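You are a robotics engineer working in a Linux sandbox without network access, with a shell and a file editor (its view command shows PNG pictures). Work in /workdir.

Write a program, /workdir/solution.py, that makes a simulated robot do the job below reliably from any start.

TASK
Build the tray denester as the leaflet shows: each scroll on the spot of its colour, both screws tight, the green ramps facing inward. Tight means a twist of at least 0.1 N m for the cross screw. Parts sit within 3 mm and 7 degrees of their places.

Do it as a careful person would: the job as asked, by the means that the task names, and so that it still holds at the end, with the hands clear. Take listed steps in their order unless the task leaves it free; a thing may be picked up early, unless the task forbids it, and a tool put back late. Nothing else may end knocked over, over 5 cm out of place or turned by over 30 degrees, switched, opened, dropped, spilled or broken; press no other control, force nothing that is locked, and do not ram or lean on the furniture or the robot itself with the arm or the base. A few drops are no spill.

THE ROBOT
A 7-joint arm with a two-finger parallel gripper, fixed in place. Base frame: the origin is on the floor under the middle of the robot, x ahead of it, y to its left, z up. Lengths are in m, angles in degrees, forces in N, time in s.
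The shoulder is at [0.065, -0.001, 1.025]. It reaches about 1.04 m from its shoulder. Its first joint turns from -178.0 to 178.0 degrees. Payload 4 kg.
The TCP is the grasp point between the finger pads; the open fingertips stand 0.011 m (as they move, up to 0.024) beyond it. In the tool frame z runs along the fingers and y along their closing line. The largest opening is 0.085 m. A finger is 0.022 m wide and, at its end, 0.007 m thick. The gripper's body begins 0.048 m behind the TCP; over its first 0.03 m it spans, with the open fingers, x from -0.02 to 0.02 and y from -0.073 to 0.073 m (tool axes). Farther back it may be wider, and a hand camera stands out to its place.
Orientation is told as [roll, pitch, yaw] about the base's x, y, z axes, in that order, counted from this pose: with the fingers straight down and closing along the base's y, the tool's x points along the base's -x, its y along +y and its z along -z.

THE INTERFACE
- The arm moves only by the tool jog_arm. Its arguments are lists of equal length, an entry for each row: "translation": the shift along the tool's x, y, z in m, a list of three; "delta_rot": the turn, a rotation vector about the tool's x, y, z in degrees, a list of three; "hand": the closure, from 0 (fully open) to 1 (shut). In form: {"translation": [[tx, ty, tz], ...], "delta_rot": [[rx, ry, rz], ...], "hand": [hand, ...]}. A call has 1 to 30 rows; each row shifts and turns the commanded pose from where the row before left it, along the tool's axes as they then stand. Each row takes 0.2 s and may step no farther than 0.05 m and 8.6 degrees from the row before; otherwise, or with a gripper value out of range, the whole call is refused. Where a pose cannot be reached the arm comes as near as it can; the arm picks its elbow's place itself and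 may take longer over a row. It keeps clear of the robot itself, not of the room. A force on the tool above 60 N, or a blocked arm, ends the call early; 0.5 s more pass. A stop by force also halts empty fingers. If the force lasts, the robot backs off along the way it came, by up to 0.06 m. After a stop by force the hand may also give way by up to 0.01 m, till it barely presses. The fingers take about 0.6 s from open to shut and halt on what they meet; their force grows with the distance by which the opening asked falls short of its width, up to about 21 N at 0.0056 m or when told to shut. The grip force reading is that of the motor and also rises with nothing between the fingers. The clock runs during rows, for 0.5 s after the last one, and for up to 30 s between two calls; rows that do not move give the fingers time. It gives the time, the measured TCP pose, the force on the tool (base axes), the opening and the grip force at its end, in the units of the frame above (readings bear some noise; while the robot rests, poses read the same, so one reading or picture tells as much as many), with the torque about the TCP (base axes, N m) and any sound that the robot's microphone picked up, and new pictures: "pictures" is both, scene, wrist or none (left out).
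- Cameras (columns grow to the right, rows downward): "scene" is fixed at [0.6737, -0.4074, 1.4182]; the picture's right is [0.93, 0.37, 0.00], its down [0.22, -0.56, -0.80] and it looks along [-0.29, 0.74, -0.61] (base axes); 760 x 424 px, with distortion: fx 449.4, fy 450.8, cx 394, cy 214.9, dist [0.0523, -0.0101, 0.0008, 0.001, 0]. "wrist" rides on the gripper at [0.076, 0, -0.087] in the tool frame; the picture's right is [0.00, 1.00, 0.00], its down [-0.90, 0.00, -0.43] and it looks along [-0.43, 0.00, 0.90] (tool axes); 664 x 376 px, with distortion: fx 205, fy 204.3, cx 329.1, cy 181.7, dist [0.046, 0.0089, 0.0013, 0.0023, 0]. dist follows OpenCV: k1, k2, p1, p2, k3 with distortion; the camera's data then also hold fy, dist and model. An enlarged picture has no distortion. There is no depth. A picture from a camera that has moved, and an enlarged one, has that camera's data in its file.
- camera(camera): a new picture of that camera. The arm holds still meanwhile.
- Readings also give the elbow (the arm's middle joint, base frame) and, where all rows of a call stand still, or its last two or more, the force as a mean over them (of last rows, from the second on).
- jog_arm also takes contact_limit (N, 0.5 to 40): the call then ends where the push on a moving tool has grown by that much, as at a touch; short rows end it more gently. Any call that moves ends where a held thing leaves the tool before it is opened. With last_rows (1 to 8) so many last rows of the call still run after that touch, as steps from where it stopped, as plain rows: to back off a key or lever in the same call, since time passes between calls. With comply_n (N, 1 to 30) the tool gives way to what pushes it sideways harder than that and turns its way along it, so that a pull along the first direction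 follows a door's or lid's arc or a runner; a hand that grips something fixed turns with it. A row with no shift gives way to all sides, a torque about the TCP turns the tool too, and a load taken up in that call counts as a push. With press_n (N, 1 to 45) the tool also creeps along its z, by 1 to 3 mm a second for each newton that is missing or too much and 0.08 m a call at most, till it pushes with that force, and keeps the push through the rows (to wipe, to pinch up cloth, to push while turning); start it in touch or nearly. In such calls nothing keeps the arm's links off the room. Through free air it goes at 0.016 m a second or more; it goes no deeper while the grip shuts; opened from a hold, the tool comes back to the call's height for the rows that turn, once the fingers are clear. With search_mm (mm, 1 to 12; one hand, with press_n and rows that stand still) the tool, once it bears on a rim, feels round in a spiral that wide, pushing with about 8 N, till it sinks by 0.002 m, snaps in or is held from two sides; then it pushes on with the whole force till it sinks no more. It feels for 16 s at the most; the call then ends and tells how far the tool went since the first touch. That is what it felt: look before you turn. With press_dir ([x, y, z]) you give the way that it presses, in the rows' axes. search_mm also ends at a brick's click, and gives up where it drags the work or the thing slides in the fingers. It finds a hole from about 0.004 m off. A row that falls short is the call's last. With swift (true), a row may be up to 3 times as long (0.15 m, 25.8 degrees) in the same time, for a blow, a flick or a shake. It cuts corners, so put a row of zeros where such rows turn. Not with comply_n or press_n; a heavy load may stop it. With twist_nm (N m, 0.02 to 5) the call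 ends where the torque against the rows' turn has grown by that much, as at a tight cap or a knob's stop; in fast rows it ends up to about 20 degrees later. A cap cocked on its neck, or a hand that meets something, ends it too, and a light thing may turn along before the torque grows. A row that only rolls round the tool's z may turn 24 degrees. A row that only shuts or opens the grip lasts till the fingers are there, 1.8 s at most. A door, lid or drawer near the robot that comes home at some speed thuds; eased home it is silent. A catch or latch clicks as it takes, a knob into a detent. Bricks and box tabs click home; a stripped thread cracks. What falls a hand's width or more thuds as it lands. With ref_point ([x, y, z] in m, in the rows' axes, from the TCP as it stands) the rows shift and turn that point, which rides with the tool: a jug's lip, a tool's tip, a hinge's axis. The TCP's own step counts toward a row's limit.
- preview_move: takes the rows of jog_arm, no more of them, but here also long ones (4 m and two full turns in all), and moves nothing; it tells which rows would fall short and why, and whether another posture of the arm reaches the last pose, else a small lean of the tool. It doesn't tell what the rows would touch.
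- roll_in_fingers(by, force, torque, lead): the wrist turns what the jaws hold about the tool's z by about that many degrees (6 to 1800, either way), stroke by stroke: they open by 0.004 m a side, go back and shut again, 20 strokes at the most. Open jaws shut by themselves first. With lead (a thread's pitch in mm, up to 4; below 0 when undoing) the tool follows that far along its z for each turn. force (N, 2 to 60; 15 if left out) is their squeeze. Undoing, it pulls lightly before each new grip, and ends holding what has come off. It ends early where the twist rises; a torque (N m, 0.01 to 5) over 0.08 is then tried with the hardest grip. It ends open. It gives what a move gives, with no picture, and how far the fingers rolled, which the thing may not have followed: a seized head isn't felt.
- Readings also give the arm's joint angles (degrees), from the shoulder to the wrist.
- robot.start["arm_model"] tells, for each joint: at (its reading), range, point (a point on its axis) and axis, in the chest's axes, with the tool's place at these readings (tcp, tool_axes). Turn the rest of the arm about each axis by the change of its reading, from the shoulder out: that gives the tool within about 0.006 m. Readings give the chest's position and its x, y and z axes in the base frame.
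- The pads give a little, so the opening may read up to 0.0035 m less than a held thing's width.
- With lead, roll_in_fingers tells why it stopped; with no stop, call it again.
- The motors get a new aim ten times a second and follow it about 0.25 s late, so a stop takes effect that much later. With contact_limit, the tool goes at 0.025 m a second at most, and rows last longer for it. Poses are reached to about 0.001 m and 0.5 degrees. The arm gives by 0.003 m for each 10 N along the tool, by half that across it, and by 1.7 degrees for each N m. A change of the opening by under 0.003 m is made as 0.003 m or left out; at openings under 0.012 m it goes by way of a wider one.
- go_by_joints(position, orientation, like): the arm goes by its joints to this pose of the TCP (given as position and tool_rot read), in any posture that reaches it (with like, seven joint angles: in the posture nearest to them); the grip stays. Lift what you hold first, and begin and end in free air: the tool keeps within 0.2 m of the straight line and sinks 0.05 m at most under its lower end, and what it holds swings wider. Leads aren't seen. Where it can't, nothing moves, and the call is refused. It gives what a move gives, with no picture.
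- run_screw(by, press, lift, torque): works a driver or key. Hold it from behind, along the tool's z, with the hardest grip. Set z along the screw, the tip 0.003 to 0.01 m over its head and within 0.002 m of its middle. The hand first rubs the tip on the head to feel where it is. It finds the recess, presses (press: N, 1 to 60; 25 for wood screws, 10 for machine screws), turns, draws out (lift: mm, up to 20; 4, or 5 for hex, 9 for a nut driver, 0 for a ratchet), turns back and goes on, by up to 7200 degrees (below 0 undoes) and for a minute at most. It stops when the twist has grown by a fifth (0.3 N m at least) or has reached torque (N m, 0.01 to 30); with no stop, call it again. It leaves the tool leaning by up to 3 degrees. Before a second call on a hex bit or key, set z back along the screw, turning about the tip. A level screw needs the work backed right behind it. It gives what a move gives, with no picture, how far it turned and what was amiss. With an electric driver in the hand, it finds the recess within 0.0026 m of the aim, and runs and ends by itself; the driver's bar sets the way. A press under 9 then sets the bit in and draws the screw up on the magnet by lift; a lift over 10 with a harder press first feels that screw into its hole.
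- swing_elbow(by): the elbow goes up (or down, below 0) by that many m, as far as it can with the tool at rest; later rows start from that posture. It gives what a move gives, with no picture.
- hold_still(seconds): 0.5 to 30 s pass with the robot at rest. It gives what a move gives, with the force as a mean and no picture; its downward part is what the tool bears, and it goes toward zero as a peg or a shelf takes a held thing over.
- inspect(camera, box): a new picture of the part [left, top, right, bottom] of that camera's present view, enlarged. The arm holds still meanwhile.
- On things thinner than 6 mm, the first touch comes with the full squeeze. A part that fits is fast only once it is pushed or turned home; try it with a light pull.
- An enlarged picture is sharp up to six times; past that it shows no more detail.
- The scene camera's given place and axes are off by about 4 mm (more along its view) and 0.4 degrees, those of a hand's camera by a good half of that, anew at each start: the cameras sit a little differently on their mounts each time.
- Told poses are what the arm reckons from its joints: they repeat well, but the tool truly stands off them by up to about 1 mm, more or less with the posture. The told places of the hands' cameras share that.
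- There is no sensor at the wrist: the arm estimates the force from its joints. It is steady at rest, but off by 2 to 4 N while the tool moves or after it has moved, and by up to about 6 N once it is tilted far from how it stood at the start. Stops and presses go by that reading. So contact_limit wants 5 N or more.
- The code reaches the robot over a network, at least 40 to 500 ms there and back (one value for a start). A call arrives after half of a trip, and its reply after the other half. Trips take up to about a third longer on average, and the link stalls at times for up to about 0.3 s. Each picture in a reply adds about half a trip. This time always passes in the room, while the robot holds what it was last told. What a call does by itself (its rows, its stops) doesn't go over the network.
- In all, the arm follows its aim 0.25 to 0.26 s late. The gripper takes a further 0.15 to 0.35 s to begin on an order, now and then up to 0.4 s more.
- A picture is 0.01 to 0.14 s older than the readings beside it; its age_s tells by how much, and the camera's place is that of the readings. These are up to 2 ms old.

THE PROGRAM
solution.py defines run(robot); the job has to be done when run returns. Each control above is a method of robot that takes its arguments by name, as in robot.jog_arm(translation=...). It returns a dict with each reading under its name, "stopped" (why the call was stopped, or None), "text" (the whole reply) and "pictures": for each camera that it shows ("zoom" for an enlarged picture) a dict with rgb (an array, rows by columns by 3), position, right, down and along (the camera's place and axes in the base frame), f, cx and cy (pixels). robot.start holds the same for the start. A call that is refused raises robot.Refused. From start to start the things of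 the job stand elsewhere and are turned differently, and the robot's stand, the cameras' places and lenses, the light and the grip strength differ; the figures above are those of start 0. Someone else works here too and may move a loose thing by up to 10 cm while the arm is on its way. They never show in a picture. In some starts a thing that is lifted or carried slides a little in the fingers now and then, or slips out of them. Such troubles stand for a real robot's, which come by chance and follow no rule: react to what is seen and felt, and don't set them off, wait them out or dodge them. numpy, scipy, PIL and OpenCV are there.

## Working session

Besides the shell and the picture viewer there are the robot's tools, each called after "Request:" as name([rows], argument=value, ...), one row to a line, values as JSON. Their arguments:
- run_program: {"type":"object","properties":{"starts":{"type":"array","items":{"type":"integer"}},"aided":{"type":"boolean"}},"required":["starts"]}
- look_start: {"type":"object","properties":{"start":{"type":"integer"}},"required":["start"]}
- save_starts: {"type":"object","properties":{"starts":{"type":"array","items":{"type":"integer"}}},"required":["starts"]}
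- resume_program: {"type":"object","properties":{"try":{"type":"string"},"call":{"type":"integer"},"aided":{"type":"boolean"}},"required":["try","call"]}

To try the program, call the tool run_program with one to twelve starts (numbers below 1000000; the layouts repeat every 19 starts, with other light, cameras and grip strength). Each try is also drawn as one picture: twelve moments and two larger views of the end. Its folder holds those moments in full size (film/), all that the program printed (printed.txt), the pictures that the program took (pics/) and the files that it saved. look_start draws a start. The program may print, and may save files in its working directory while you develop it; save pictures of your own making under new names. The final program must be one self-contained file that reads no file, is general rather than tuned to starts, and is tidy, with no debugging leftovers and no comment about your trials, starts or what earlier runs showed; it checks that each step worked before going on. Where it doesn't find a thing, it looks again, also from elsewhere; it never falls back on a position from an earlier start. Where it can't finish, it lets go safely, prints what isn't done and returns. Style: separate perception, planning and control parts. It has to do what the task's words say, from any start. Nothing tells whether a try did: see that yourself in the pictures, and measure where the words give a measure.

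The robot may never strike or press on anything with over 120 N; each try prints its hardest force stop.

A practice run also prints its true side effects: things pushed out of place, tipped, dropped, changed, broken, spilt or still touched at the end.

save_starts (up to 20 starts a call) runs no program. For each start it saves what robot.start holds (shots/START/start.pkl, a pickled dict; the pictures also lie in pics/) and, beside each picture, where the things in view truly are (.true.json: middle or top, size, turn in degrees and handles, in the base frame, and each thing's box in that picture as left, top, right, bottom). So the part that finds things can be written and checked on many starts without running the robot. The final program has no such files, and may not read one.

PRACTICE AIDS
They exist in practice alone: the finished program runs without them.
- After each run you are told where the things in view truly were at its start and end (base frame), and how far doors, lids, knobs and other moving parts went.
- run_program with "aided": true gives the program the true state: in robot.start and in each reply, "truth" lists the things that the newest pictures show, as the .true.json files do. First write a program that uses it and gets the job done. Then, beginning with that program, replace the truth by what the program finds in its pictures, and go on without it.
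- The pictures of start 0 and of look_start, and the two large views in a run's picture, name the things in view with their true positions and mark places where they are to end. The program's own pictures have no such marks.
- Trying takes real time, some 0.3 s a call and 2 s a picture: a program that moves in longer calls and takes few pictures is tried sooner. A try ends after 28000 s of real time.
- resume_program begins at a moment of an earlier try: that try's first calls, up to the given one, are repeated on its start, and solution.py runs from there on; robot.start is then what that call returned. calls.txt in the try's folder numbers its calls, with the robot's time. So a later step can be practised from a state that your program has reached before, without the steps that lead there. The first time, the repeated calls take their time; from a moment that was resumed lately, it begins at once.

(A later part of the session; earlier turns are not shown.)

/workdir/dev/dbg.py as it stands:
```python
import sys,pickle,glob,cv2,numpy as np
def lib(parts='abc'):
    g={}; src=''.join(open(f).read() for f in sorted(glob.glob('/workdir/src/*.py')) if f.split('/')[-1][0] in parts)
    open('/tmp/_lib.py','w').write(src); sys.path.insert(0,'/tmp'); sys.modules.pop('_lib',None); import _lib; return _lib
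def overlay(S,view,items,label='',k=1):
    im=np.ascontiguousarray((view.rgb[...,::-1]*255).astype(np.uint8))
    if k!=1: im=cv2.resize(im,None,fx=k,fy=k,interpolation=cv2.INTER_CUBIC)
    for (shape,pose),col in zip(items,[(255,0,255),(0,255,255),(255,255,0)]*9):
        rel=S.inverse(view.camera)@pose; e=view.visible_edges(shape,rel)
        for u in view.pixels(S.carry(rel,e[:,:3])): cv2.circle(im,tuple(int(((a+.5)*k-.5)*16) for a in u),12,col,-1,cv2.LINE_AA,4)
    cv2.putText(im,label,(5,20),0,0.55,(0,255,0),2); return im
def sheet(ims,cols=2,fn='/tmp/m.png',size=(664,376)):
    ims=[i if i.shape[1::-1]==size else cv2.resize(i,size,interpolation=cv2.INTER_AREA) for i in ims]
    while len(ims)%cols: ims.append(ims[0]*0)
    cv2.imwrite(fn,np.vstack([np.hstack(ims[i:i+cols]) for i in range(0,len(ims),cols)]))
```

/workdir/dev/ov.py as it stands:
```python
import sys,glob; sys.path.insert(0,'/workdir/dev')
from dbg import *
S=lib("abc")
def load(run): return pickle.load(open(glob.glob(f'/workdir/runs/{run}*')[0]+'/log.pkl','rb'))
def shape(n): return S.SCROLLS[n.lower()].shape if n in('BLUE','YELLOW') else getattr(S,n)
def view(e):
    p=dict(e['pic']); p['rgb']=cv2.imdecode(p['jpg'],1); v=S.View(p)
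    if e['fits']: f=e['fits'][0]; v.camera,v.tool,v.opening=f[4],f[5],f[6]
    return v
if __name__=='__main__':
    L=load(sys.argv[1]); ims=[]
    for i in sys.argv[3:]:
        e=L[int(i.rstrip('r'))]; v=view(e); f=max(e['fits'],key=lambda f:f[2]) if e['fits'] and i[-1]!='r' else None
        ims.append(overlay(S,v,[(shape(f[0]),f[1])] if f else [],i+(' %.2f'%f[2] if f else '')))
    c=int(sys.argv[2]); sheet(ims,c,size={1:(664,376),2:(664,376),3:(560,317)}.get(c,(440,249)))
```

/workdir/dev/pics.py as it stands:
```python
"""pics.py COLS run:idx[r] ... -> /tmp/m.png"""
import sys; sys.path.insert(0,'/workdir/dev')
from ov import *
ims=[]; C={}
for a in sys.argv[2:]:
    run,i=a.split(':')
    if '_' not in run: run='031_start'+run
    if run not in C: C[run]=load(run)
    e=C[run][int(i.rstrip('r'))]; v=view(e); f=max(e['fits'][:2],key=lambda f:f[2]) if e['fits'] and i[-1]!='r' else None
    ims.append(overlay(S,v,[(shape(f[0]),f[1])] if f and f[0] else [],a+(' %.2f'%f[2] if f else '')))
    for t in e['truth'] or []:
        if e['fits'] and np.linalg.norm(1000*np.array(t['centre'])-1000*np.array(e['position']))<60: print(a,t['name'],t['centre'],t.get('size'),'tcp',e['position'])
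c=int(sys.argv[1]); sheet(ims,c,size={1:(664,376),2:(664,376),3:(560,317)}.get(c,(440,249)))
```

```bash
cd /workdir; cat src/d_planning.py
```

```text
# ======================================================================================
# Planning
# ======================================================================================

SHOULDER = np.array([60.0, 0.0, 1025.0])
UPPER_ARM, FOREARM = 420.8, 314.3
WRIST = 309.0          # from the TCP back to the wrist's middle
REACH = 728.0          # from the shoulder to the wrist's middle
EASY_REACH = 716.0
CLEAR_HEIGHT = BENCH_HEIGHT + 214
HOVER = 70.0
CLEARANCE = 7.0        # a part is carried this low, so that a slip does it no harm
APPROACH_GAP = 13.0    # how much wider than a part the fingers come down
NARROW_GAP = 6.0       # the same where there is little room
RELEASE_GAP = 9.0
NEVER = 1000.0         # the cost of what can't be done


def wrist_of(tool):
    return tool[:3, 3] - WRIST * tool[:3, 2] - SHOULDER


def stretch(tool):
    x, y, z = wrist_of(tool)
    return np.hypot(np.hypot(x, y) - 5, z)


def lean_and_heading(tool):
    """A hand's orientation as a turn about the upright, followed by a lean about a level axis."""
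    lean = unit(np.cross(-UP, tool[:3, 2])) * angle_between(-UP, tool[:3, 2])
    return lean, yaw_of(inverse(turn(*lean)) @ tool @ DOWN)


def roll_of(tool):
    """About where the last joint stands."""
    return wrapped(180 - bearing(wrist_of(tool)) + lean_and_heading(tool)[1])


def wrist_joints(tool):
    """How far the last three joints are turned, with the elbow straight up."""
    wrist = wrist_of(tool)
    side, far = unit(np.cross(UP, wrist)), length(wrist)
    drop = np.arccos(np.clip((far ** 2 + FOREARM ** 2 - UPPER_ARM ** 2) / (2 * far * FOREARM), -1, 1))
    forearm = np.cos(drop) * unit(wrist) + np.sin(drop) * np.cross(side, unit(wrist))
    hinge = np.cross(forearm, tool[:3, 2])
    return angle_between(side, hinge), angle_between(forearm, tool[:3, 2]), angle_between(hinge, -tool[:3, 1])


def strain(tool, rise, may_flip):
    """How awkward it is for the arm to come down by `rise` to a pose; a nearly straight wrist may flip over there."""
    near, far = sorted((stretch(tool), stretch(raised(tool, rise))))
    swivel, bend, roll = wrist_joints(tool)
    if may_flip and swivel > 95 and bend < 60:
        swivel, roll = 95, 180 - roll
    roll = max(roll, abs(roll_of(tool)))
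    excess = np.maximum([2 * (far - EASY_REACH), 4 * (330 - near), roll - 125, swivel - 65, bend - 105, 35 - bend], 0)
    beyond = far > REACH or near < 312 or roll > 165 or bend > 116 or swivel > 95
    return 0.5 * excess.sum() + 0.03 * roll + NEVER * beyond


def within_reach(tool):
    """The pose, drawn toward the robot as far as it has to be."""
    x, y, z = wrist_of(tool)
    excess = np.hypot(x, y) - 5 - np.sqrt(max(REACH ** 2 - z ** 2, 0))
    return at(*-max(excess, 0) * unit(np.array([x, y]))) @ tool


def route(start, goal, step, roll=None):
    """Poses on the straight way to a goal. With `roll`, where the last joint stands, it turns as that joint can."""
    (lean_0, heading_0), (lean_1, heading_1) = lean_and_heading(start), lean_and_heading(goal)
    rough = 0 if roll is None else roll_of(goal) - roll + wrapped(bearing(wrist_of(goal)) - bearing(wrist_of(start)))
    sweep = rough + wrapped(heading_1 - heading_0 - rough)
    shift = goal[:3, 3] - start[:3, 3]
    count = int(max(length(shift) / step, np.hypot(length(lean_1 - lean_0), sweep) / 7.5)) + 1
    return [at(*start[:3, 3] + share * shift) @ turn(*lean_0 + share * (lean_1 - lean_0))
            @ at(yaw=heading_0 + share * sweep) @ DOWN for share in np.arange(1, count + 1) / count]


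def joined(corners, step):
    """Poses within reach on the straight ways from each corner to the next."""
    return [within_reach(pose) for a, b in zip(corners, corners[1:]) for pose in route(a, b, step)]


def share_turned(points, ends, stretch_turned):
    """How much of its turn a thing has made at points between two ends; it turns on a stretch (0 to 1) of the way."""
    behind, ahead = (length(points[:, :2] - end[:2], axis=1) + 1e-6 for end in ends)
    return np.interp(behind / (behind + ahead), stretch_turned, (0, 1))


def has_slid(before, after):
    """Whether a part sits clearly otherwise in the fingers than before."""
    return differ(inverse(after) @ at(z=14), inverse(before) @ at(z=14), (2.5, 2.5, 2, 4, 4, 4))


def sunk(part, tool, opening):
    """How low a part that has given way may hang in the fingers; the frame swings down once they are on its faces."""
    pose, pads = tool @ part.held, (tool @ at(z=14))[:3, 3]
    if part.kind is FRAMES and part.firm and opening < 15:
        aside = tool[:3, 1] * np.sign(part.held[1, 3])
        pose = turned_about(pads, 90 * np.cross(UP, aside), pose)
    return inverse(tool) @ raised(pose, -20)


def look_pose(point, distance=330.0):
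    """A pose from which the hand's camera has a point well in view, leaning only if it is far."""
    outward = at(*point, bearing(point - SHOULDER) + 180) @ DOWN
    for lean in range(0, 41, 5):
        tool = outward @ turn(y=lean) @ at(-25, 0, 87 - distance)
        if stretch(tool) < EASY_REACH:
            break
    return within_reach(tool)


def home_posture(tool):
    """A pose high up and near the robot on a hand's side of it, and the arm's usual joint angles there."""
    side = bearing(tool[:3, 3] - SHOULDER)
    return at(*SHOULDER, side) @ at(440, 0, 50, 180) @ DOWN, [side, 20, 0, 85, 0, 75, 0]


def survey_poses(point):
    """Poses from which the hand's camera sees a point from three sides."""
    above = at(*point[:2], max(CLEAR_HEIGHT, point[2] + 100), bearing(point - SHOULDER) + 180)
    return [above @ at(yaw=yaw) @ DOWN @ at(x=60) for yaw in (-115, 0, 115)]


def search_points(point, radius):
    """A point, and points round it that are far enough from the robot, for views of this radius."""
    point = np.r_[point[:2], BENCH_HEIGHT + 30]
    ring = [point + 1.6 * radius * at(yaw=bearing(point - SHOULDER) + yaw)[:3, 0]
            for yaw in (0, 60, -60, 120, -120, 180)]
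    return [point] + [other for other in ring if length((other - SHOULDER)[:2]) > 300]


def easiest(options, burden):
    """The one of (cost, option) pairs that costs least with its burden, and that sum."""
    best, least = None, NEVER
    for cost, option in sorted(options, key=lambda pair: pair[0]):
        if cost < least:
            cost += burden(option)
            if cost < least:
                best, least = option, cost
    return best, least


def slant_of(held):
    """By how much the held driver points aside from the fingers, away from the hand's camera."""
    return np.degrees(np.arctan2(held[0, 2], -held[2, 2]))


def pivot_of(held):
    """The point of the held driver's axis that lies between the pads."""
    tip, axis = held[:3, 3], held[:3, 2]
    return tip + axis * ((13 * UP - tip) @ axis)


def swung(held, slant):
    """How the held driver sits once it is swung between the pads to a slant."""
    return turned_about(pivot_of(held), (0, slant_of(held) - slant, 0), held)


def with_tip(held, tip):
    """How the held driver sits if it has swung and slid between the pads till its tip is at this point."""
    x, _, z = tip - pivot_of(held)
    return rigid(swung(held, np.degrees(np.arctan2(-x, z)))[:3, :3], tip)


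def pivot_poses(base, held, slant):
    """The hand's poses that swing the driver between the pads to a slant, its tip against a slot's wall.

    The first two lead down into the base's opening and the last one leads off the wall.
    """
    pivot = pivot_of(held)
    side, arm_length = np.sign(slant_of(held) - slant), length(pivot - held[:3, 3]) - 7

    def pose(angle, back=0.0):
        tip_way = turn(y=-angle / 3)[:3, :3] @ -UP
        point = np.array([side * (SLOT_WALL - 3 - back), 0, 8]) - arm_length * tip_way
        return base @ at(*point) @ DOWN @ turn(y=2 * angle / 3) @ at(*-pivot)

    angles = np.linspace(slant_of(held), slant, 3 + int(abs(slant_of(held) - slant) / 4))
    return [raised(pose(angles[0], 20), 55), pose(angles[0], 20)] + [pose(a) for a in angles] + [pose(slant, 12)]


def driving_frame(point, yaw, tip):
    """A frame at a point whose z leads up to the wrist: upright, or leaning just enough to reach."""
    outward = unit((point - SHOULDER) * [1, 1, 0])
    for lean in np.arange(0, 6, 0.5):
        frame = at(*point) @ turn(*lean * np.cross(outward, UP)) @ at(yaw=yaw)
        if stretch(driving_pose(frame, tip, 14)) < REACH - 3:
            break
    return frame


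def driving_pose(frame, tip, height, yaw=0.0):
    """The hand's pose with both its wrist and the driver's tip on the z axis of a frame."""
    aligned = turn(*np.degrees(np.cross(unit(tip + WRIST * UP), UP)))
    return frame @ at(z=height, yaw=yaw) @ DOWN @ aligned @ at(*-tip)


class Workplace:
    """What is known of where things are."""

    def __init__(self):
        self.base = self.leaflet = None
        self.parts, self.driver = parts_list(), driver_part()
        self.holders = list(dict.fromkeys(part.holder for part in self.parts + [self.driver]))
        self.stage = self.holders[0]  # the flat board, on which parts are laid to be gripped anew
        self.failed = []              # the hand's poses at which something went wrong

    def pose_of(self, part):
        return self.base @ part.seat if part.placed else part.holder.pose @ part.rest

    def relief(self, *left_out):
        holders = [holder for holder in self.holders if holder.pose is not None]
        parts = [part for part in self.parts + [self.driver] if part.placed or part.at_rest and part.holder in holders]
        bodies = [(shape, pose) for shape, pose in ((BASE, self.base), (LEAFLET, self.leaflet)) if pose is not None]
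        bodies += [(holder.body, holder.pose) for holder in holders if holder.body and holder not in left_out]
        bodies += [(part.kind.whole, self.pose_of(part)) for part in parts if part not in left_out]
        return Relief(bodies, BENCH_HEIGHT)

    def niches(self, part):
        """The poses in which a part reaches into other things: the empty seats and holes for its kind."""
        like = [other for other in self.parts if other.kind is part.kind]
        depths = (0, -2.5, -5) if part.kind is SCREWS else (0,)
        return ([raised(self.base @ other.seat, depth) for other in like if not other.placed for depth in depths]
                + [other.holder.pose @ other.rest for other in like if not other.at_rest])

    def homes(self, part):
        """The poses, with costs, in which a part can go back into its holder or into a like part's empty place."""
        places = [other.rest for other in self.parts + [self.driver] if other.kind is part.kind and not other.at_rest]
        lies = [(0.03 * abs(way), at(yaw=way)) for way in part.kind.astray.ways]
        if part.kind is DRIVERS and part.held is not None:
            lies += [(cost + more, tilt @ lie) for (cost, lie), (more, tilt) in product(lies, DRIVER_TILTS)]
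        if part.kind is FRAMES and not part.firm:
            lies += [(0.5 * tilt, at(yaw=way) @ FRAME.resting(turn(*tilt * axis)))
                     for way, tilt, axis in product((0, 180), (25, 40, 55), np.r_[np.eye(3)[:2], -np.eye(3)[:2]])]
        return [(cost, part.holder.pose @ place @ lie) for place, (cost, lie) in product(places, lies)]


@dataclass(eq=False)
class Grip:
    """The hand at `tool` closes from `opening` to `width` on a part, which then sits in it as `held`."""
    tool: np.ndarray
    held: np.ndarray
    width: float
    opening: float


class Planner:
    """Chooses grips and ways among the things of a workplace, as they stand."""

    def __init__(self, workplace, *left_out):
        self.workplace, self.relief = workplace, workplace.relief(*left_out)

    def way(self, start, goal, roll, opening):
        """Poses on the way of the empty hand, high up."""
        track = [start] + route(start, goal, 30, roll)
        poses = self.skimming(track, hand_points(round(opening)), 15, CLEAR_HEIGHT - FINGERTIP)
        return joined([start, poses[0]] + poses + [poses[-1], goal], 45)

    def low_way(self, start, goal, roll, opening, part):
        """The legs of the way on which a held part has the least far to fall; each climb ends a leg."""
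        body = carry(part.held, part.kind.whole.surface)
        points, middle = np.vstack([hand_points(round(opening)), body]), body.mean(0)
        points -= 0.03 * length(np.cross(points, start[2, :3]), axis=1)[:, None] * start[2, :3]  # what juts out droops
        ends = carry(np.array([start, goal]), middle[None])[:, 0]
        turns = [start] + route(start, goal, length((goal - start)[:3, 3]) / 200 + 1e-3, roll)
        turns = np.array([rigid(pose[:3, :3], -pose[:3, :3] @ middle) for pose in turns])
        options = [(*self.valley(ends, turns, stretch_turned, points, body), stretch_turned)
                   for stretch_turned in ((0, 1), (0.45, 1), (0, 0.55))]
        _, path, stretch_turned = min(options, key=lambda option: option[0] + 300 * (1 - np.ptp(option[2])))
        passed = np.r_[0, np.cumsum(length(np.diff(path, axis=0), axis=1) + 1e-6)]
        swing = sum(length(untwist(inverse(a) @ b)[3:]) for a, b in zip(turns, turns[1:]))
        marks = np.linspace(0, passed[-1], 2 + int(max(passed[-1] / 7, swing / 4)))
        places = np.column_stack([np.interp(marks, passed, column) for column in path.T])
        shares = np.sort(share_turned(places, ends, stretch_turned)) if passed[-1] > 60 else marks / marks[-1]
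        poses = [at(*place, BENCH_HEIGHT) @ turns[round(share * (len(turns) - 1))]
                 for place, share in zip(places, shares)]
        poses = self.skimming(poses, points, CLEARANCE + part.doubt)
        rises = np.r_[99, np.diff(carry(np.array(poses), middle[None])[:, 0, 2]), 99]
        legs, last = [[]], start
        for k, pose in enumerate(poses + [goal]):
            if k % 2 == 0 or k >= len(poses) or abs(rises[k:k + 2]).max() > 1.5:
                legs[-1], last = legs[-1] + joined([last, pose], 20), pose
            if 4 < k < len(poses) - 4 and rises[k] > 5 and rises[k + 1:k + 4].max() < 5:
                legs.append([])
        return legs

    def valley(self, ends, turns, stretch_turned, points, body):
        """The path in x and y of a carried body's middle that keeps it lowest over what is under it, with its cost.

        `points` are those of the hand and the body; `turns` bring them about that middle along a stretch of the way.
        """
        low, high = ends.min(0) - 130, ends.max(0) + 130
        cells = np.array(list(product(np.arange(low[0], high[0], 10), np.arange(low[1], high[1], 10), [0.0])))
        stages, prices = np.round(12 * share_turned(cells, ends, stretch_turned)), np.zeros(len(cells))
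        for stage in np.unique(stages):
            chosen, pose = stages == stage, turns[round(stage / 12 * (len(turns) - 1))]
            places, around, under = cells[chosen][:, None], carry(pose, points[::2]), carry(pose, some(body, 60))
            heights = (self.relief.height(places + around, 12) - around[:, 2]).max(1) + CLEARANCE
            ground = self.relief.height(places + under)
            fall = heights + under[:, 2].min() - ground.mean(1) + ground.std(1)
            cells[chosen, 2] = heights
            far = length(cells[chosen] + wrist_of(pose), axis=1)
            prices[chosen] = 1 + np.minimum(fall / 12, 4.5) ** 2 + 30 * ((far > REACH) | (far < 340))
        inward = carry(inverse(self.workplace.base), cells)[:, 1]
        toward_edge = np.maximum(np.ptp(body, axis=0)[:2].max() / 2 - 120 - inward, 0)
        first, last = cKDTree(cells[:, :2]).query(ends[:, :2])[1]
        cost, path = cheapest_path(cells, prices + (toward_edge / 25) ** 2, first, last, 15)
        path = np.vstack([ends[:1], path[1:-1], ends[1:]])[:, :2]
        path = np.pad(path, ((6, 6), (0, 0)), "reflect", reflect_type="odd")
        return cost, gaussian_filter1d(path, 1.3, axis=0)[6:-6]

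    def skimming(self, poses, points, clearance, floor=0.0):
        """Poses, raised till points of the tool's frame pass over the relief by a clearance, and over a floor."""
        heights = np.array([pose[2, 3] for pose in poses])
        for _ in range(2):
            moved = [within_reach(raised(pose, height - pose[2, 3])) for pose, height in zip(poses, heights)]
            heights += [max(clearance - self.relief.headroom(there, 8), floor - there[:, 2].min(), 0)
                        for there in carry(np.array(moved), points)]
        heights = grey_closing(maximum_filter1d(heights, 3), 3)
        return [raised(pose, height - pose[2, 3]) for pose, height in zip(poses, heights)]

    def lack(self, tool, *openings):
        """By how much the hand has to be raised from a pose to touch nothing."""
        rooms = [self.relief.headroom(carry(tool, hand_points(round(opening))), 2) for opening in openings]
        return max(0, 1.5 - min(rooms))

    def has_room(self, tool, opening):
        """Whether the hand can get to a pose and open there."""
        return strain(tool, 20, True) < NEVER and self.lack(tool, opening, opening + RELEASE_GAP) < 4

    def burden(self, tool, rise, opening, may_flip=False):
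        """How awkward, how cramped and how doubtful it is for the hand to come down by `rise` to a pose."""
        cost = strain(tool, rise, may_flip)
        if cost >= NEVER:
            return cost
        near = self.relief.points[length(self.relief.points - tool[:3, 3], axis=1) < 220]
        gap = min(hand_gap(carry(inverse(raised(tool, height)), near), opening).min(initial=99)
                  for height in (0, 15, 30, 50, 70))
        failures = sum(length(untwist(inverse(tool) @ other)) < 20 for other in self.workplace.failed)
        return cost + 4 * max(5 - gap, 0) + 30 * failures

    def seating(self, part, held):
        """The easiest of the poses in which a held part fits its seat, and its burden."""
        kind, seat = part.kind, self.workplace.base @ part.seat
        return easiest([(0, seat @ at(yaw=spin)) for spin in kind.spins],
                       lambda pose: self.burden(pose @ inverse(held), kind.depth + 15, kind.width + RELEASE_GAP))

    def upright_grip(self, part, pose):
        """The grip that is easiest both for taking a part that stands upright and for seating it, or None."""
        kind, options = part.kind, []
        for (hand, cost), gap in product(kind.grips, (APPROACH_GAP, NARROW_GAP)):
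            lack = self.lack(pose @ hand, kind.width + gap, kind.width)
            tool = raised(pose @ hand, lack)
            if lack < kind.astray.shallower and angle_between(pose[:3, 2], UP) < 8:
                options.append((cost + 2 * lack + 3 * (APPROACH_GAP - gap),
                                Grip(tool, inverse(tool) @ pose, kind.width, kind.width + gap)))
        return easiest(options, lambda grip: self.burden(grip.tool, HOVER, grip.opening)
                       + self.seating(part, grip.held)[1])[0]

    def driver_grip(self, pose):
        """A grip across the handle of the lying driver, with the hand's camera over its butt, or None."""
        opening, options, ground = DRIVER_WIDTH + APPROACH_GAP, [], pose @ inverse(DRIVER_LYING)
        if ground[2, 3] > BENCH_HEIGHT + 6 or angle_between(ground[:3, 2], UP) > 8:
            return None
        tips = np.array([(11 * i, (opening / 2 + 7) * j, 23.3) for i, j in CORNERS])
        for roll, pitch in product(span(21, 3), span(24, 6)):
            hand = at(z=16.2) @ DOWN @ turn(x=roll) @ turn(y=pitch)
            pad = max(10, (2.5 - carry(hand, tips)[:, 2].min()) / -hand[2, 2])
            tool = ground @ hand @ at(z=-pad)
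            if pad < 19 and self.lack(tool, opening) < 3:
                grip = Grip(tool, inverse(tool) @ pose, DRIVER_WIDTH, opening)
                options.append((0.3 * np.hypot(roll, pitch) + pad, grip))
        return easiest(options, lambda grip: self.burden(grip.tool, 40, opening))[0]

    def driver_rests(self, driver):
        """The poses on and just beside its spot in which the driver lies free, each after how far it is shifted."""
        shifts = sorted((shift for shift in product(span(28, 7), repeat=2) if length(shift) < 30), key=length)
        rests = [(length(shift), at(*shift) @ DRIVER_LYING) for shift in shifts]
        return [(far, rest) for far, rest in rests
                if not far or self.relief.headroom(carry(driver.holder.pose @ rest, DRIVER.surface), 5) > -2]

    def roomy_rest(self, driver):
        """The nearest of those poses at which the hand has room to spare for gripping the driver."""
        for _, rest in self.driver_rests(driver):
            spares = [at(*spare * unit((rest - DRIVER_LYING)[:2, 3])) for spare in (0, -7)]
            if all(self.driver_grip(driver.holder.pose @ spare @ rest) for spare in spares):
                return rest
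        return DRIVER_LYING

    def driver_return(self, driver):
        """The slant to swing the held driver to and the pose to lay it in, whichever are easiest."""
        def burden(option):
            grip = Grip(None, swung(driver.held, option[0]), DRIVER_WIDTH, None)
            return self.setting(grip, [(0, driver.holder.pose @ option[1])], 0, 4)[1]

        options = [(0.3 * abs(lean) + 2 * far, (90 + lean, rest))
                   for lean, (far, rest) in product(span(24, 4), self.driver_rests(driver))]
        return easiest(options, burden)[0] or (90, driver.rest)

    def loose_grips(self, kind, pose, pinches, rolls=(0,)):
        """The grips, with costs, that the hand has room for on a part in any pose.

        They close along a line that is off level by one of `rolls`; the pads turn the part to it.
        """
        found, pose = [], kind.astray.righted(pose)
        for (frame, width, pinch_cost), roll in product(pinches, rolls):
            point, line = (pose @ frame)[:3, 3], (pose @ frame)[:3, 1]
            tilt, across = 90 - angle_between(line, UP) - roll, unit(np.cross(UP, line))
            taken = turned_about(point, tilt * across, pose)
            if kind.astray.round and pose[2, 2] < 0.7:
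                taken = taken @ at(yaw=yaw_of(frame))
            body, upright = carry(taken, kind.whole.surface[::3]), at(*point) @ turn(*-roll * across)
            ways = product((APPROACH_GAP, NARROW_GAP), (-90, 90), span(63, 9), span(10.5, 3.5))
            for gap, side, pitch, shift in ways if abs(tilt) < 35 else ():
                opening = width + gap + (0 if kind.astray.round else 0.3) * abs(tilt)
                tool = upright @ at(yaw=bearing(line) + side) @ at(x=shift) @ DOWN @ turn(y=pitch) @ at(z=-12)
                tool = raised(tool, max(self.lack(tool, opening, width) - 1, 0))
                x, _, z = carry(inverse(tool), point[None])[0]
                bite = min(11 - abs(x), 23.3 - z)
                if bite >= 2 and hand_gap(carry(inverse(tool), body), 85).min() > 2:
                    cost = 0.3 * (abs(tilt) + abs(roll)) + APPROACH_GAP - gap + 0.005 * pitch ** 2 + 40 / bite
                    grip = Grip(tool, inverse(tool) @ taken, width, opening)
                    found.append((pinch_cost + cost + self.burden(tool, 40, opening), grip))
        return [(cost, grip) for cost, grip in found if cost < NEVER]

    def setting(self, grip, goals, above, slack=0.0):
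        """The easiest of the goals over which, by `above`, a gripped part can be let go, and its burden.

        With `slack`, the hand may come that much nearer to things than is planned for.
        """
        def burden(goal):
            tool, opening = raised(goal, above) @ inverse(grip.held), grip.width + RELEASE_GAP
            lean = angle_between(tool[:3, 2], -UP)
            if lean > 66 + slack or stretch(tool) > REACH or self.lack(raised(tool, slack), opening, grip.width) > 0.5:
                return NEVER
            return 0.005 * lean ** 2 + self.burden(tool, 40, opening, True)

        return easiest(goals, burden)

    def homing(self, part, grips):
        """The easiest of the grips with which a part goes back to its holder, and that burden."""
        homes, above = self.workplace.homes(part), part.kind.astray.fall
        upright = [(cost, grip) for cost, grip in grips
                   if angle_between((homes[0][1] @ inverse(grip.held))[:3, 2], -UP) < 66]
        return easiest(upright, lambda grip: self.setting(grip, homes, above)[1])

    def layings(self, part):
        """The poses, with costs, in which a part can lie on the flat board to be gripped anew."""
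        kind, board, found = part.kind, self.workplace.stage.pose, []
        for (rank, lie), x, y, yaw in product(enumerate(kind.astray.lays), (99, 33, -33), (-35, 20), range(0, 360, 30)):
            pose = board @ at(x, y, 20, yaw) @ kind.whole.resting(lie)
            if self.relief.headroom(carry(pose, kind.whole.surface), 12) > -1:
                found.append((10 * rank + 0.05 * abs(x) + 0.1 * abs(y) + 15 * abs(pose[:3, 2] @ board[:3, 1]), pose))
        return found

    def retrieval(self, part, pose):
        """How to take a stray part, and the pose in which to lay it down if that grip can't take it home."""
        kind = part.kind
        grips = self.loose_grips(kind, pose, kind.astray.pinches, span(20, 10) if kind is DRIVERS else (0,))
        grips = grips or self.loose_grips(kind, pose, kind.astray.pinches, (-8, 8, -16, 16))
        grip, _ = self.homing(part, grips)
        if grip is not None:
            return grip, None
        layings = self.layings(part)
        for _ in range(8):
            grip, _ = easiest(grips, lambda grip: self.setting(grip, layings, 0, 3)[1])
            if grip is None:
                break
            goal, _ = self.setting(grip, layings, 0, 3)
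            if self.homing(part, self.loose_grips(kind, goal, kind.astray.pinches[:2]))[0] is not None:
                return grip, goal
            layings = [(cost, other) for cost, other in layings if not np.allclose(other[:3, :3], goal[:3, :3])]
        return None, None

    def freeing(self, part, grip):
        """Poses of the hand that draw a gripped part out from under the base's plate, if it reaches in there."""
        body = carry(grip.held, part.kind.whole.surface[::2])
        if self.relief.headroom(carry(grip.tool, body)) < -8:
            moves = product(span(80, 8), span(80, 8), (1, 14, 28), span(45, 15))
            for *shift, yaw in sorted(moves, key=length):
                goal = at(*shift) @ turned_about(grip.tool[:3, 3], (0, 0, yaw), grip.tool)
                if self.relief.headroom(carry(goal, body), 3) > -2 and stretch(goal) < REACH:
                    way = route(grip.tool, goal, 3)
                    if all(self.relief.admits(carry(pose, body), 4) and self.lack(pose, grip.width) < 1
                           for pose in way):
                        return way
        return []

    def dragging(self, part, pose):
        """Where the shut fingers press on a part that they can't grip, and where they draw it to, or None."""
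        body = carry(pose, part.kind.whole.surface)
        top, axis = body[body[:, 2] > body[:, 2].max() - 2].mean(0), pose[:3, np.argmax(part.kind.astray.extent)]
        lead = -19 if part.kind is SCREWS and pose[2, 2] < -0.9 else 3  # a screw on its head is pushed over instead
        options = []
        for way, yaw in product(range(0, 360, 30), ROUND):
            toward = at(yaw=way)[:3, 0]
            tool = at(*top + lead * toward + FINGERTIP * UP, yaw) @ DOWN
            end = at(*30 * toward) @ tool
            if min(self.relief.headroom(body + far * toward) for far in (10, 20, 30)) > -3:
                there = body + 30 * toward
                crowding = np.mean(self.relief.height(there, 20) > there[:, 2] + 2)
                cost = 60 * crowding + 15 * abs(axis @ toward) - 10 * toward @ self.workplace.base[:3, 1]
                options.append((30 + cost + NEVER * (self.lack(tool, 0) + self.lack(end, 0) > 0), (tool, end)))
        return easiest(options, lambda option: self.burden(option[0], 40, 0))[0]
```

```bash
cd /workdir; sed -n '213,300p' runs/042_start133/log.txt | cut -c1-230 | grep -v 'go<travel' | head -60; cat dev/layouts.py; cat dev/replay.py | head -60
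```

```text
>> The cross screw: it doesn't show in its seat.
   Tz 0.02
199 t474  go<move [536.9, 481.0, 937.0] [-0.1, -0.1, -125.5] w18.9 F [-0.9, -1.6, -1.2] j [1, 28, 0, 92, 9]   
200 t476  open_to<search [537.2, 481.0, 936.6] [-0.1, -0.1, -125.5] w85.3 F [-1.2, -1.0, -0.2] j [1, 28, 0, 91, 9]   
   fit sight BOARD pic 70 sup 0.98 d [-0.1, 0.3, -0.0, 0.0, 0.0, -0.0] at [202.4, 562.0, 740.3]
   fit sight BOARD pic 70 sup 0.45 d [-2.4, -1.2, -0.0, 0.0, -0.0, -4.1] at [274.7, 490.4, 740.3]
   fit sight BOARD pic 70 sup 0.50 d [10.9, -1.6, -0.0, 0.0, 0.0, 4.0] at [136.3, 627.5, 740.3]
   fit sight BOARD pic 71 sup 0.99 d [0.4, -4.6, -0.0, 0.0, -0.0, 0.0] at [617.7, 138.3, 740.3]
   REC cross screw pic 72 r90 0.67 [586, 417, 800] ax[-0.06, -0.28, -0.96] off220 ; 0.63 [586, 417, 802] ax[-0.15, -0.35, -0.92] off221
213 t542 swing_elbow lift_elbow<travel<stand_back [600.1, 359.0, 954.3] [0.0, 0.0, 103.5] w85.3 F [-1.1, -2.1, -0.1] j [24, 41, -19, 88, -101]   
   REC cross screw pic 75 r25 0.49 [587, 415, 800] ax[-0.17, -0.16, -0.97] off221 ; 0.48 [587, 414, 801] ax[-0.16, -0.15, -0.97] off220
221 t580 swing_elbow lift_elbow<travel<stand_back [493.4, 338.6, 953.9] [-0.1, 0.0, 109.1] w85.3 F [-2.7, -1.6, -0.2] j [25, 72, -15, 73, -97]   
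   REC cross screw pic 78 r25 0.43 [449, 392, 819] ax[-0.43, -0.37, -0.82] off252 ; 0.43 [449, 392, 819] ax[-0.46, -0.33, -0.82] off252
   REC cross screw pic 81 r90 0.15 [549, 493, 742] ax[-0.98, 0.0, 0.19] off130 ; 0.15 [549, 493, 742] ax[-0.79, -0.58, 0.19] off130
   REC cross screw pic 84 r90 0.68 [473, 528, 799] ax[-0.14, -0.06, -0.99] off119 ; 0.68 [458, 570, 753] ax[-0.21, -0.05, -0.98] off83
   REC cross screw pic 87 r25 0.47 [474, 528, 799] ax[-0.28, -0.31, -0.91] off118 ; 0.45 [475, 528, 798] ax[-0.19, -0.26, -0.95] off118
250 t739 swing_elbow lift_elbow<travel<stand_back [488.2, 518.2, 953.8] [0.0, 0.1, 120.1] w85.3 F [-0.7, -1.3, -1.9] j [33, 29, -28, 95, -102]   
   REC cross screw pic 90 r25 0.56 [458, 570, 752] ax[-0.16, -0.08, -0.98] off83 ; 0.55 [458, 570, 752] ax[-0.16, -0.06, -0.99] off83
   PLAN cross screw none base-rel [-119, 73, -9, 99, -140, 9]
>> The cross screw: the fingers can't get at it.
   Tz 0.04
257 t768  go<move [398.9, 580.5, 994.1] [0.3, -0.1, -9.9] w85.3 F [0.0, -1.8, -1.3] j [7, 18, -6, 102, 111]   
258 t768  open_to<search [398.4, 580.6, 993.7] [0.2, -0.1, -9.9] w85.3 F [0.0, -1.9, -1.4] j [7, 18, -6, 102, 111]   
   fit sight BOARD pic 93 sup 0.98 d [-0.2, -0.0, -0.0, 0.0, 0.0, -0.1] at [202.2, 561.9, 740.3]
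   fit sight BOARD pic 93 sup 0.45 d [-2.3, -1.6, -0.0, 0.0, -0.0, -4.1] at [274.5, 490.1, 740.3]
   fit sight BOARD pic 93 sup 0.50 d [5.7, -2.2, -0.0, 0.0, 0.0, 3.9] at [132.4, 631.0, 740.3]
262 t781 swing_elbow lift_elbow<travel<stand_back [594.2, 133.0, 984.1] [0.0, -0.1, -166.1] w85.3 F [-2.2, -2.5, -0.5] j [27, 68, -16, 78, 11]   
   fit sight BOARD pic 94 sup 0.99 d [0.8, -4.3, -0.0, 0.0, -0.0, 0.2] at [618.2, 138.2, 740.3]
265 t788 swing_elbow lift_elbow<travel<stand_back [488.0, 517.8, 954.0] [0.1, -0.1, 120.3] w85.3 F [-1.3, -2.9, 1.2] j [28, 29, -24, 95, -103]   
   REC cross screw pic 95 r90 0.63 [457, 570, 751] ax[-0.14, -0.12, -0.98] off83 ; 0.62 [473, 529, 799] ax[-0.12, -0.39, -0.91] off118
   REC cross screw pic 98 r25 0.56 [453, 569, 750] ax[0.38, 0.05, -0.92] off87 ; 0.52 [458, 570, 752] ax[-0.14, -0.09, -0.99] off83
280 t875 swing_elbow lift_elbow<travel<stand_back [500.4, 475.0, 953.9] [0.1, 0.0, 116.9] w85.3 F [-0.8, -2.3, -1.7] j [15, 40, -11, 87, -105]   
   REC cross screw pic 101 r25 0.44 [475, 528, 800] ax[-0.19, -0.24, -0.95] off119 ; 0.43 [475, 528, 801] ax[-0.13, -0.19, -0.97] off119
   REC cross screw pic 104 r90 0.06 [517, 607, 742] ax[0.53, 0.78, 0.33] off15 ; 0.03 [520, 607, 739] ax[0.4, 0.87, 0.28] off15
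   REC cross screw pic 107 r90 0.59 [411, 648, 766] ax[-0.0, 0.35, -0.94] off117 ; 0.58 [409, 648, 764] ax[0.44, 0.28, -0.86] off119
import sys,json,pickle,os,glob; sys.path.insert(0,'/workdir/dev')
from dbg import lib
S=lib('abcd')
from _lib import *
def make():
    out={}
    for s in range(19):
        st=pickle.load(open(f'/workdir/shots/{s}/start.pkl','rb')); v=View(st['pictures']['scene'])
        T=[t for f in glob.glob(f'/workdir/shots/{s}/pics/*.true.json') for t in json.load(open(f))['things']]
        b=spot(v,BASE_PATTERN,at(60,0,740),900,range(0,180,2),4)[0][0]
        if b[:3,1]@(b[:3,3]-SHOULDER)<0: b=b@at(yaw=180)
        b=at(*b[:2,3],770,round(yaw_of(b)/45)*45)
        def P(t): 
            y=t['yaw']; y=yaw_of(b)+(y-yaw_of(b)+90)%180-90
            return at(t['centre'][0]*1000,t['centre'][1]*1000,740,y)
        H={}
        for t in T:
            if t['name']=='parts board': H['L' if t['size'][2]<0.03 else 'R']=P(t)
            if t['name']=='top frame': H['F']=P(t)
            if 'driver' in t['name']: H['D']=P(t)
        for key,name,y in(('R','bearing bar',35),('R','end guide',-35),('L','guide rod',-35),('L','scroll',35)):
            c={tuple(t['centre']):t for t in T if name in t['name']}
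            if key not in H and len(c)==(2 if key=='R' else 4):
                p=P(list(c.values())[0]); p[:2,3]=np.mean(list(c),0)[:2]*1000; H[key]=p@at(x=-60*(name=='end guide'),y=y)
        print(s,untwist(b).round()[[0,1,5]],{k:untwist(inverse(b)@p).round()[[0,1,5]].tolist() for k,p in sorted(H.items())})
        for k,d in(('L',at(-300,-48,-30)),('R',at(300,-48,-30)),('F',at(-290,130,-30)),('D',at(350,20,-30,-10))): H.setdefault(k,b@d)
        H['leaf']=find_leaflet([v],raised(b,-30)); print('   leaf',untwist(inverse(b)@H['leaf']).round()[[0,1,5]]); out[s]=(b,H)
    pickle.dump(out,open('/workdir/dev/layouts.pkl','wb'))
def place(s):
    b,H=pickle.load(open('/workdir/dev/layouts.pkl','rb'))[s]; w=Workplace(); w.base=b; w.leaflet=H['leaf']
    for h,k in zip(w.holders,'LRFD'): h.pose=H[k]
    return w
if __name__=='__main__': make()
import sys,glob,time,pickle,cv2,numpy as np; sys.path.insert(0,'/workdir/dev')
from dbg import lib,overlay,sheet
S=lib('abcd')
from _lib import *
_L={}
def load(run):
    if run not in _L: _L.clear(); _L[run]=pickle.load(open(f'/workdir/runs/{run}/log.pkl','rb'))
    return _L[run]
def case(run,i):
    """i: index of the first of three pictures"""
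    L=load(run); r=L[i+2]['rec']; views=[]
    for e,(cam,tool,op) in zip(L[i:i+3],r['views']):
        p=dict(e['pic']); p['rgb']=cv2.imdecode(p['jpg'],1); v=View(p); v.camera,v.tool,v.opening=cam,tool,op; views.append(v)
    w=Workplace(); w.base,w.leaflet,hp,ps=r['state']
    for h,p in zip(w.holders,hp): h.pose=p
    for p,(rest,placed,near) in zip(w.parts+[w.driver],ps): p.rest,p.placed,p.last_near=rest,placed,near
    part=[p for p in w.parts+[w.driver] if p.kind.name==r['kind'] and p.last_near is not None][0]
    key=r['kind'].split()[-1]; T={}
    for e in L[i:i+3]:
        for t in e['truth'] or []:
            if key in t['name'] and (key!='scroll' or r['kind'] in t['name']): T[tuple(t['centre'])]=t
    known=[carry(w.pose_of(p),p.kind.whole.middle[None])[0] for p in w.parts if p.kind is part.kind and p is not part and (p.placed or p.at_rest)]
    T=[t for c,t in T.items() if all(length(1000*np.array(c)-k)>12 for k in known)]
    return views,w,part,r,T
def cases(run):
    return [i-2 for i,e in enumerate(load(run)) if 'rec' in e]
def runs(): return sorted(p.split('/')[-1] for p in glob.glob('/workdir/runs/03[0-9]_*'))
def show(run,i,poses,fn='/tmp/m.png'):
    views,w,part,r,T=case(run,i)
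    return [overlay(S,v,[(part.kind.astray.likenesses[-1],p) for p in poses],f'{run[-2:]} {i+k}') for k,v in enumerate(views)]
if __name__=='__main__':
    import collections
    for run in runs():
        c=collections.Counter()
        for i in cases(run):
            r=load(run)[i+2]['rec']; c[r['kind'].split()[-1]]+=1
        print(run,dict(c))
```

View /workdir/runs/042_start133/film.png

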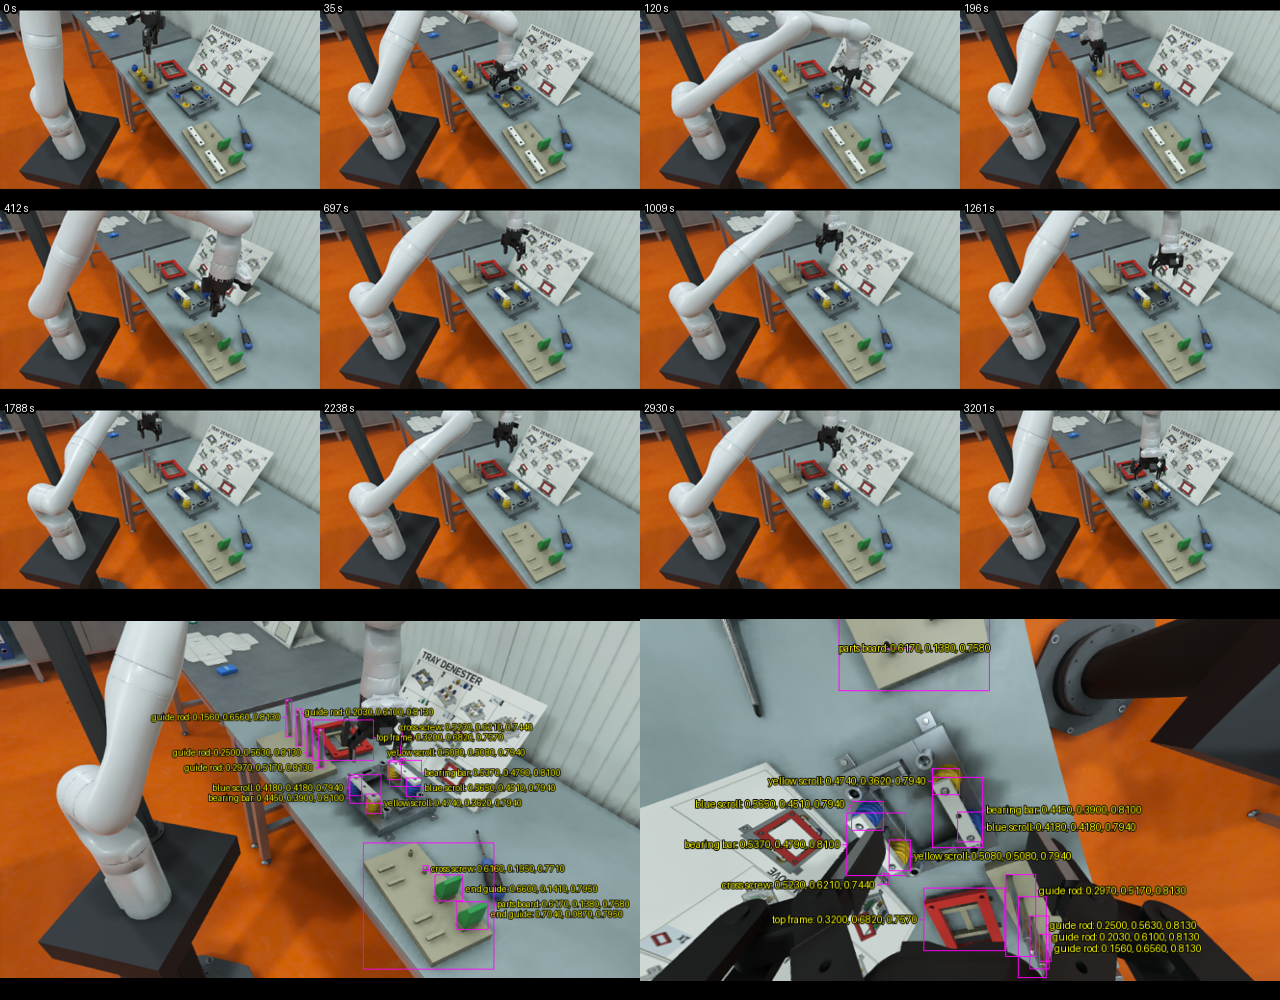

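```bash
cd /workdir; grep 'REC\|PLAN' runs/042_start133/log.txt | cut -c1-160 | awk '{print $4,$5,$6,$7,$8,$9,$10,$14}' | head -70 | column -c 200; python dev/pics.py 2 042_start133:104r 042_start133:105r 042_start133:106r 042_start133:84r | head
```

```text
bash: column: command not found
```

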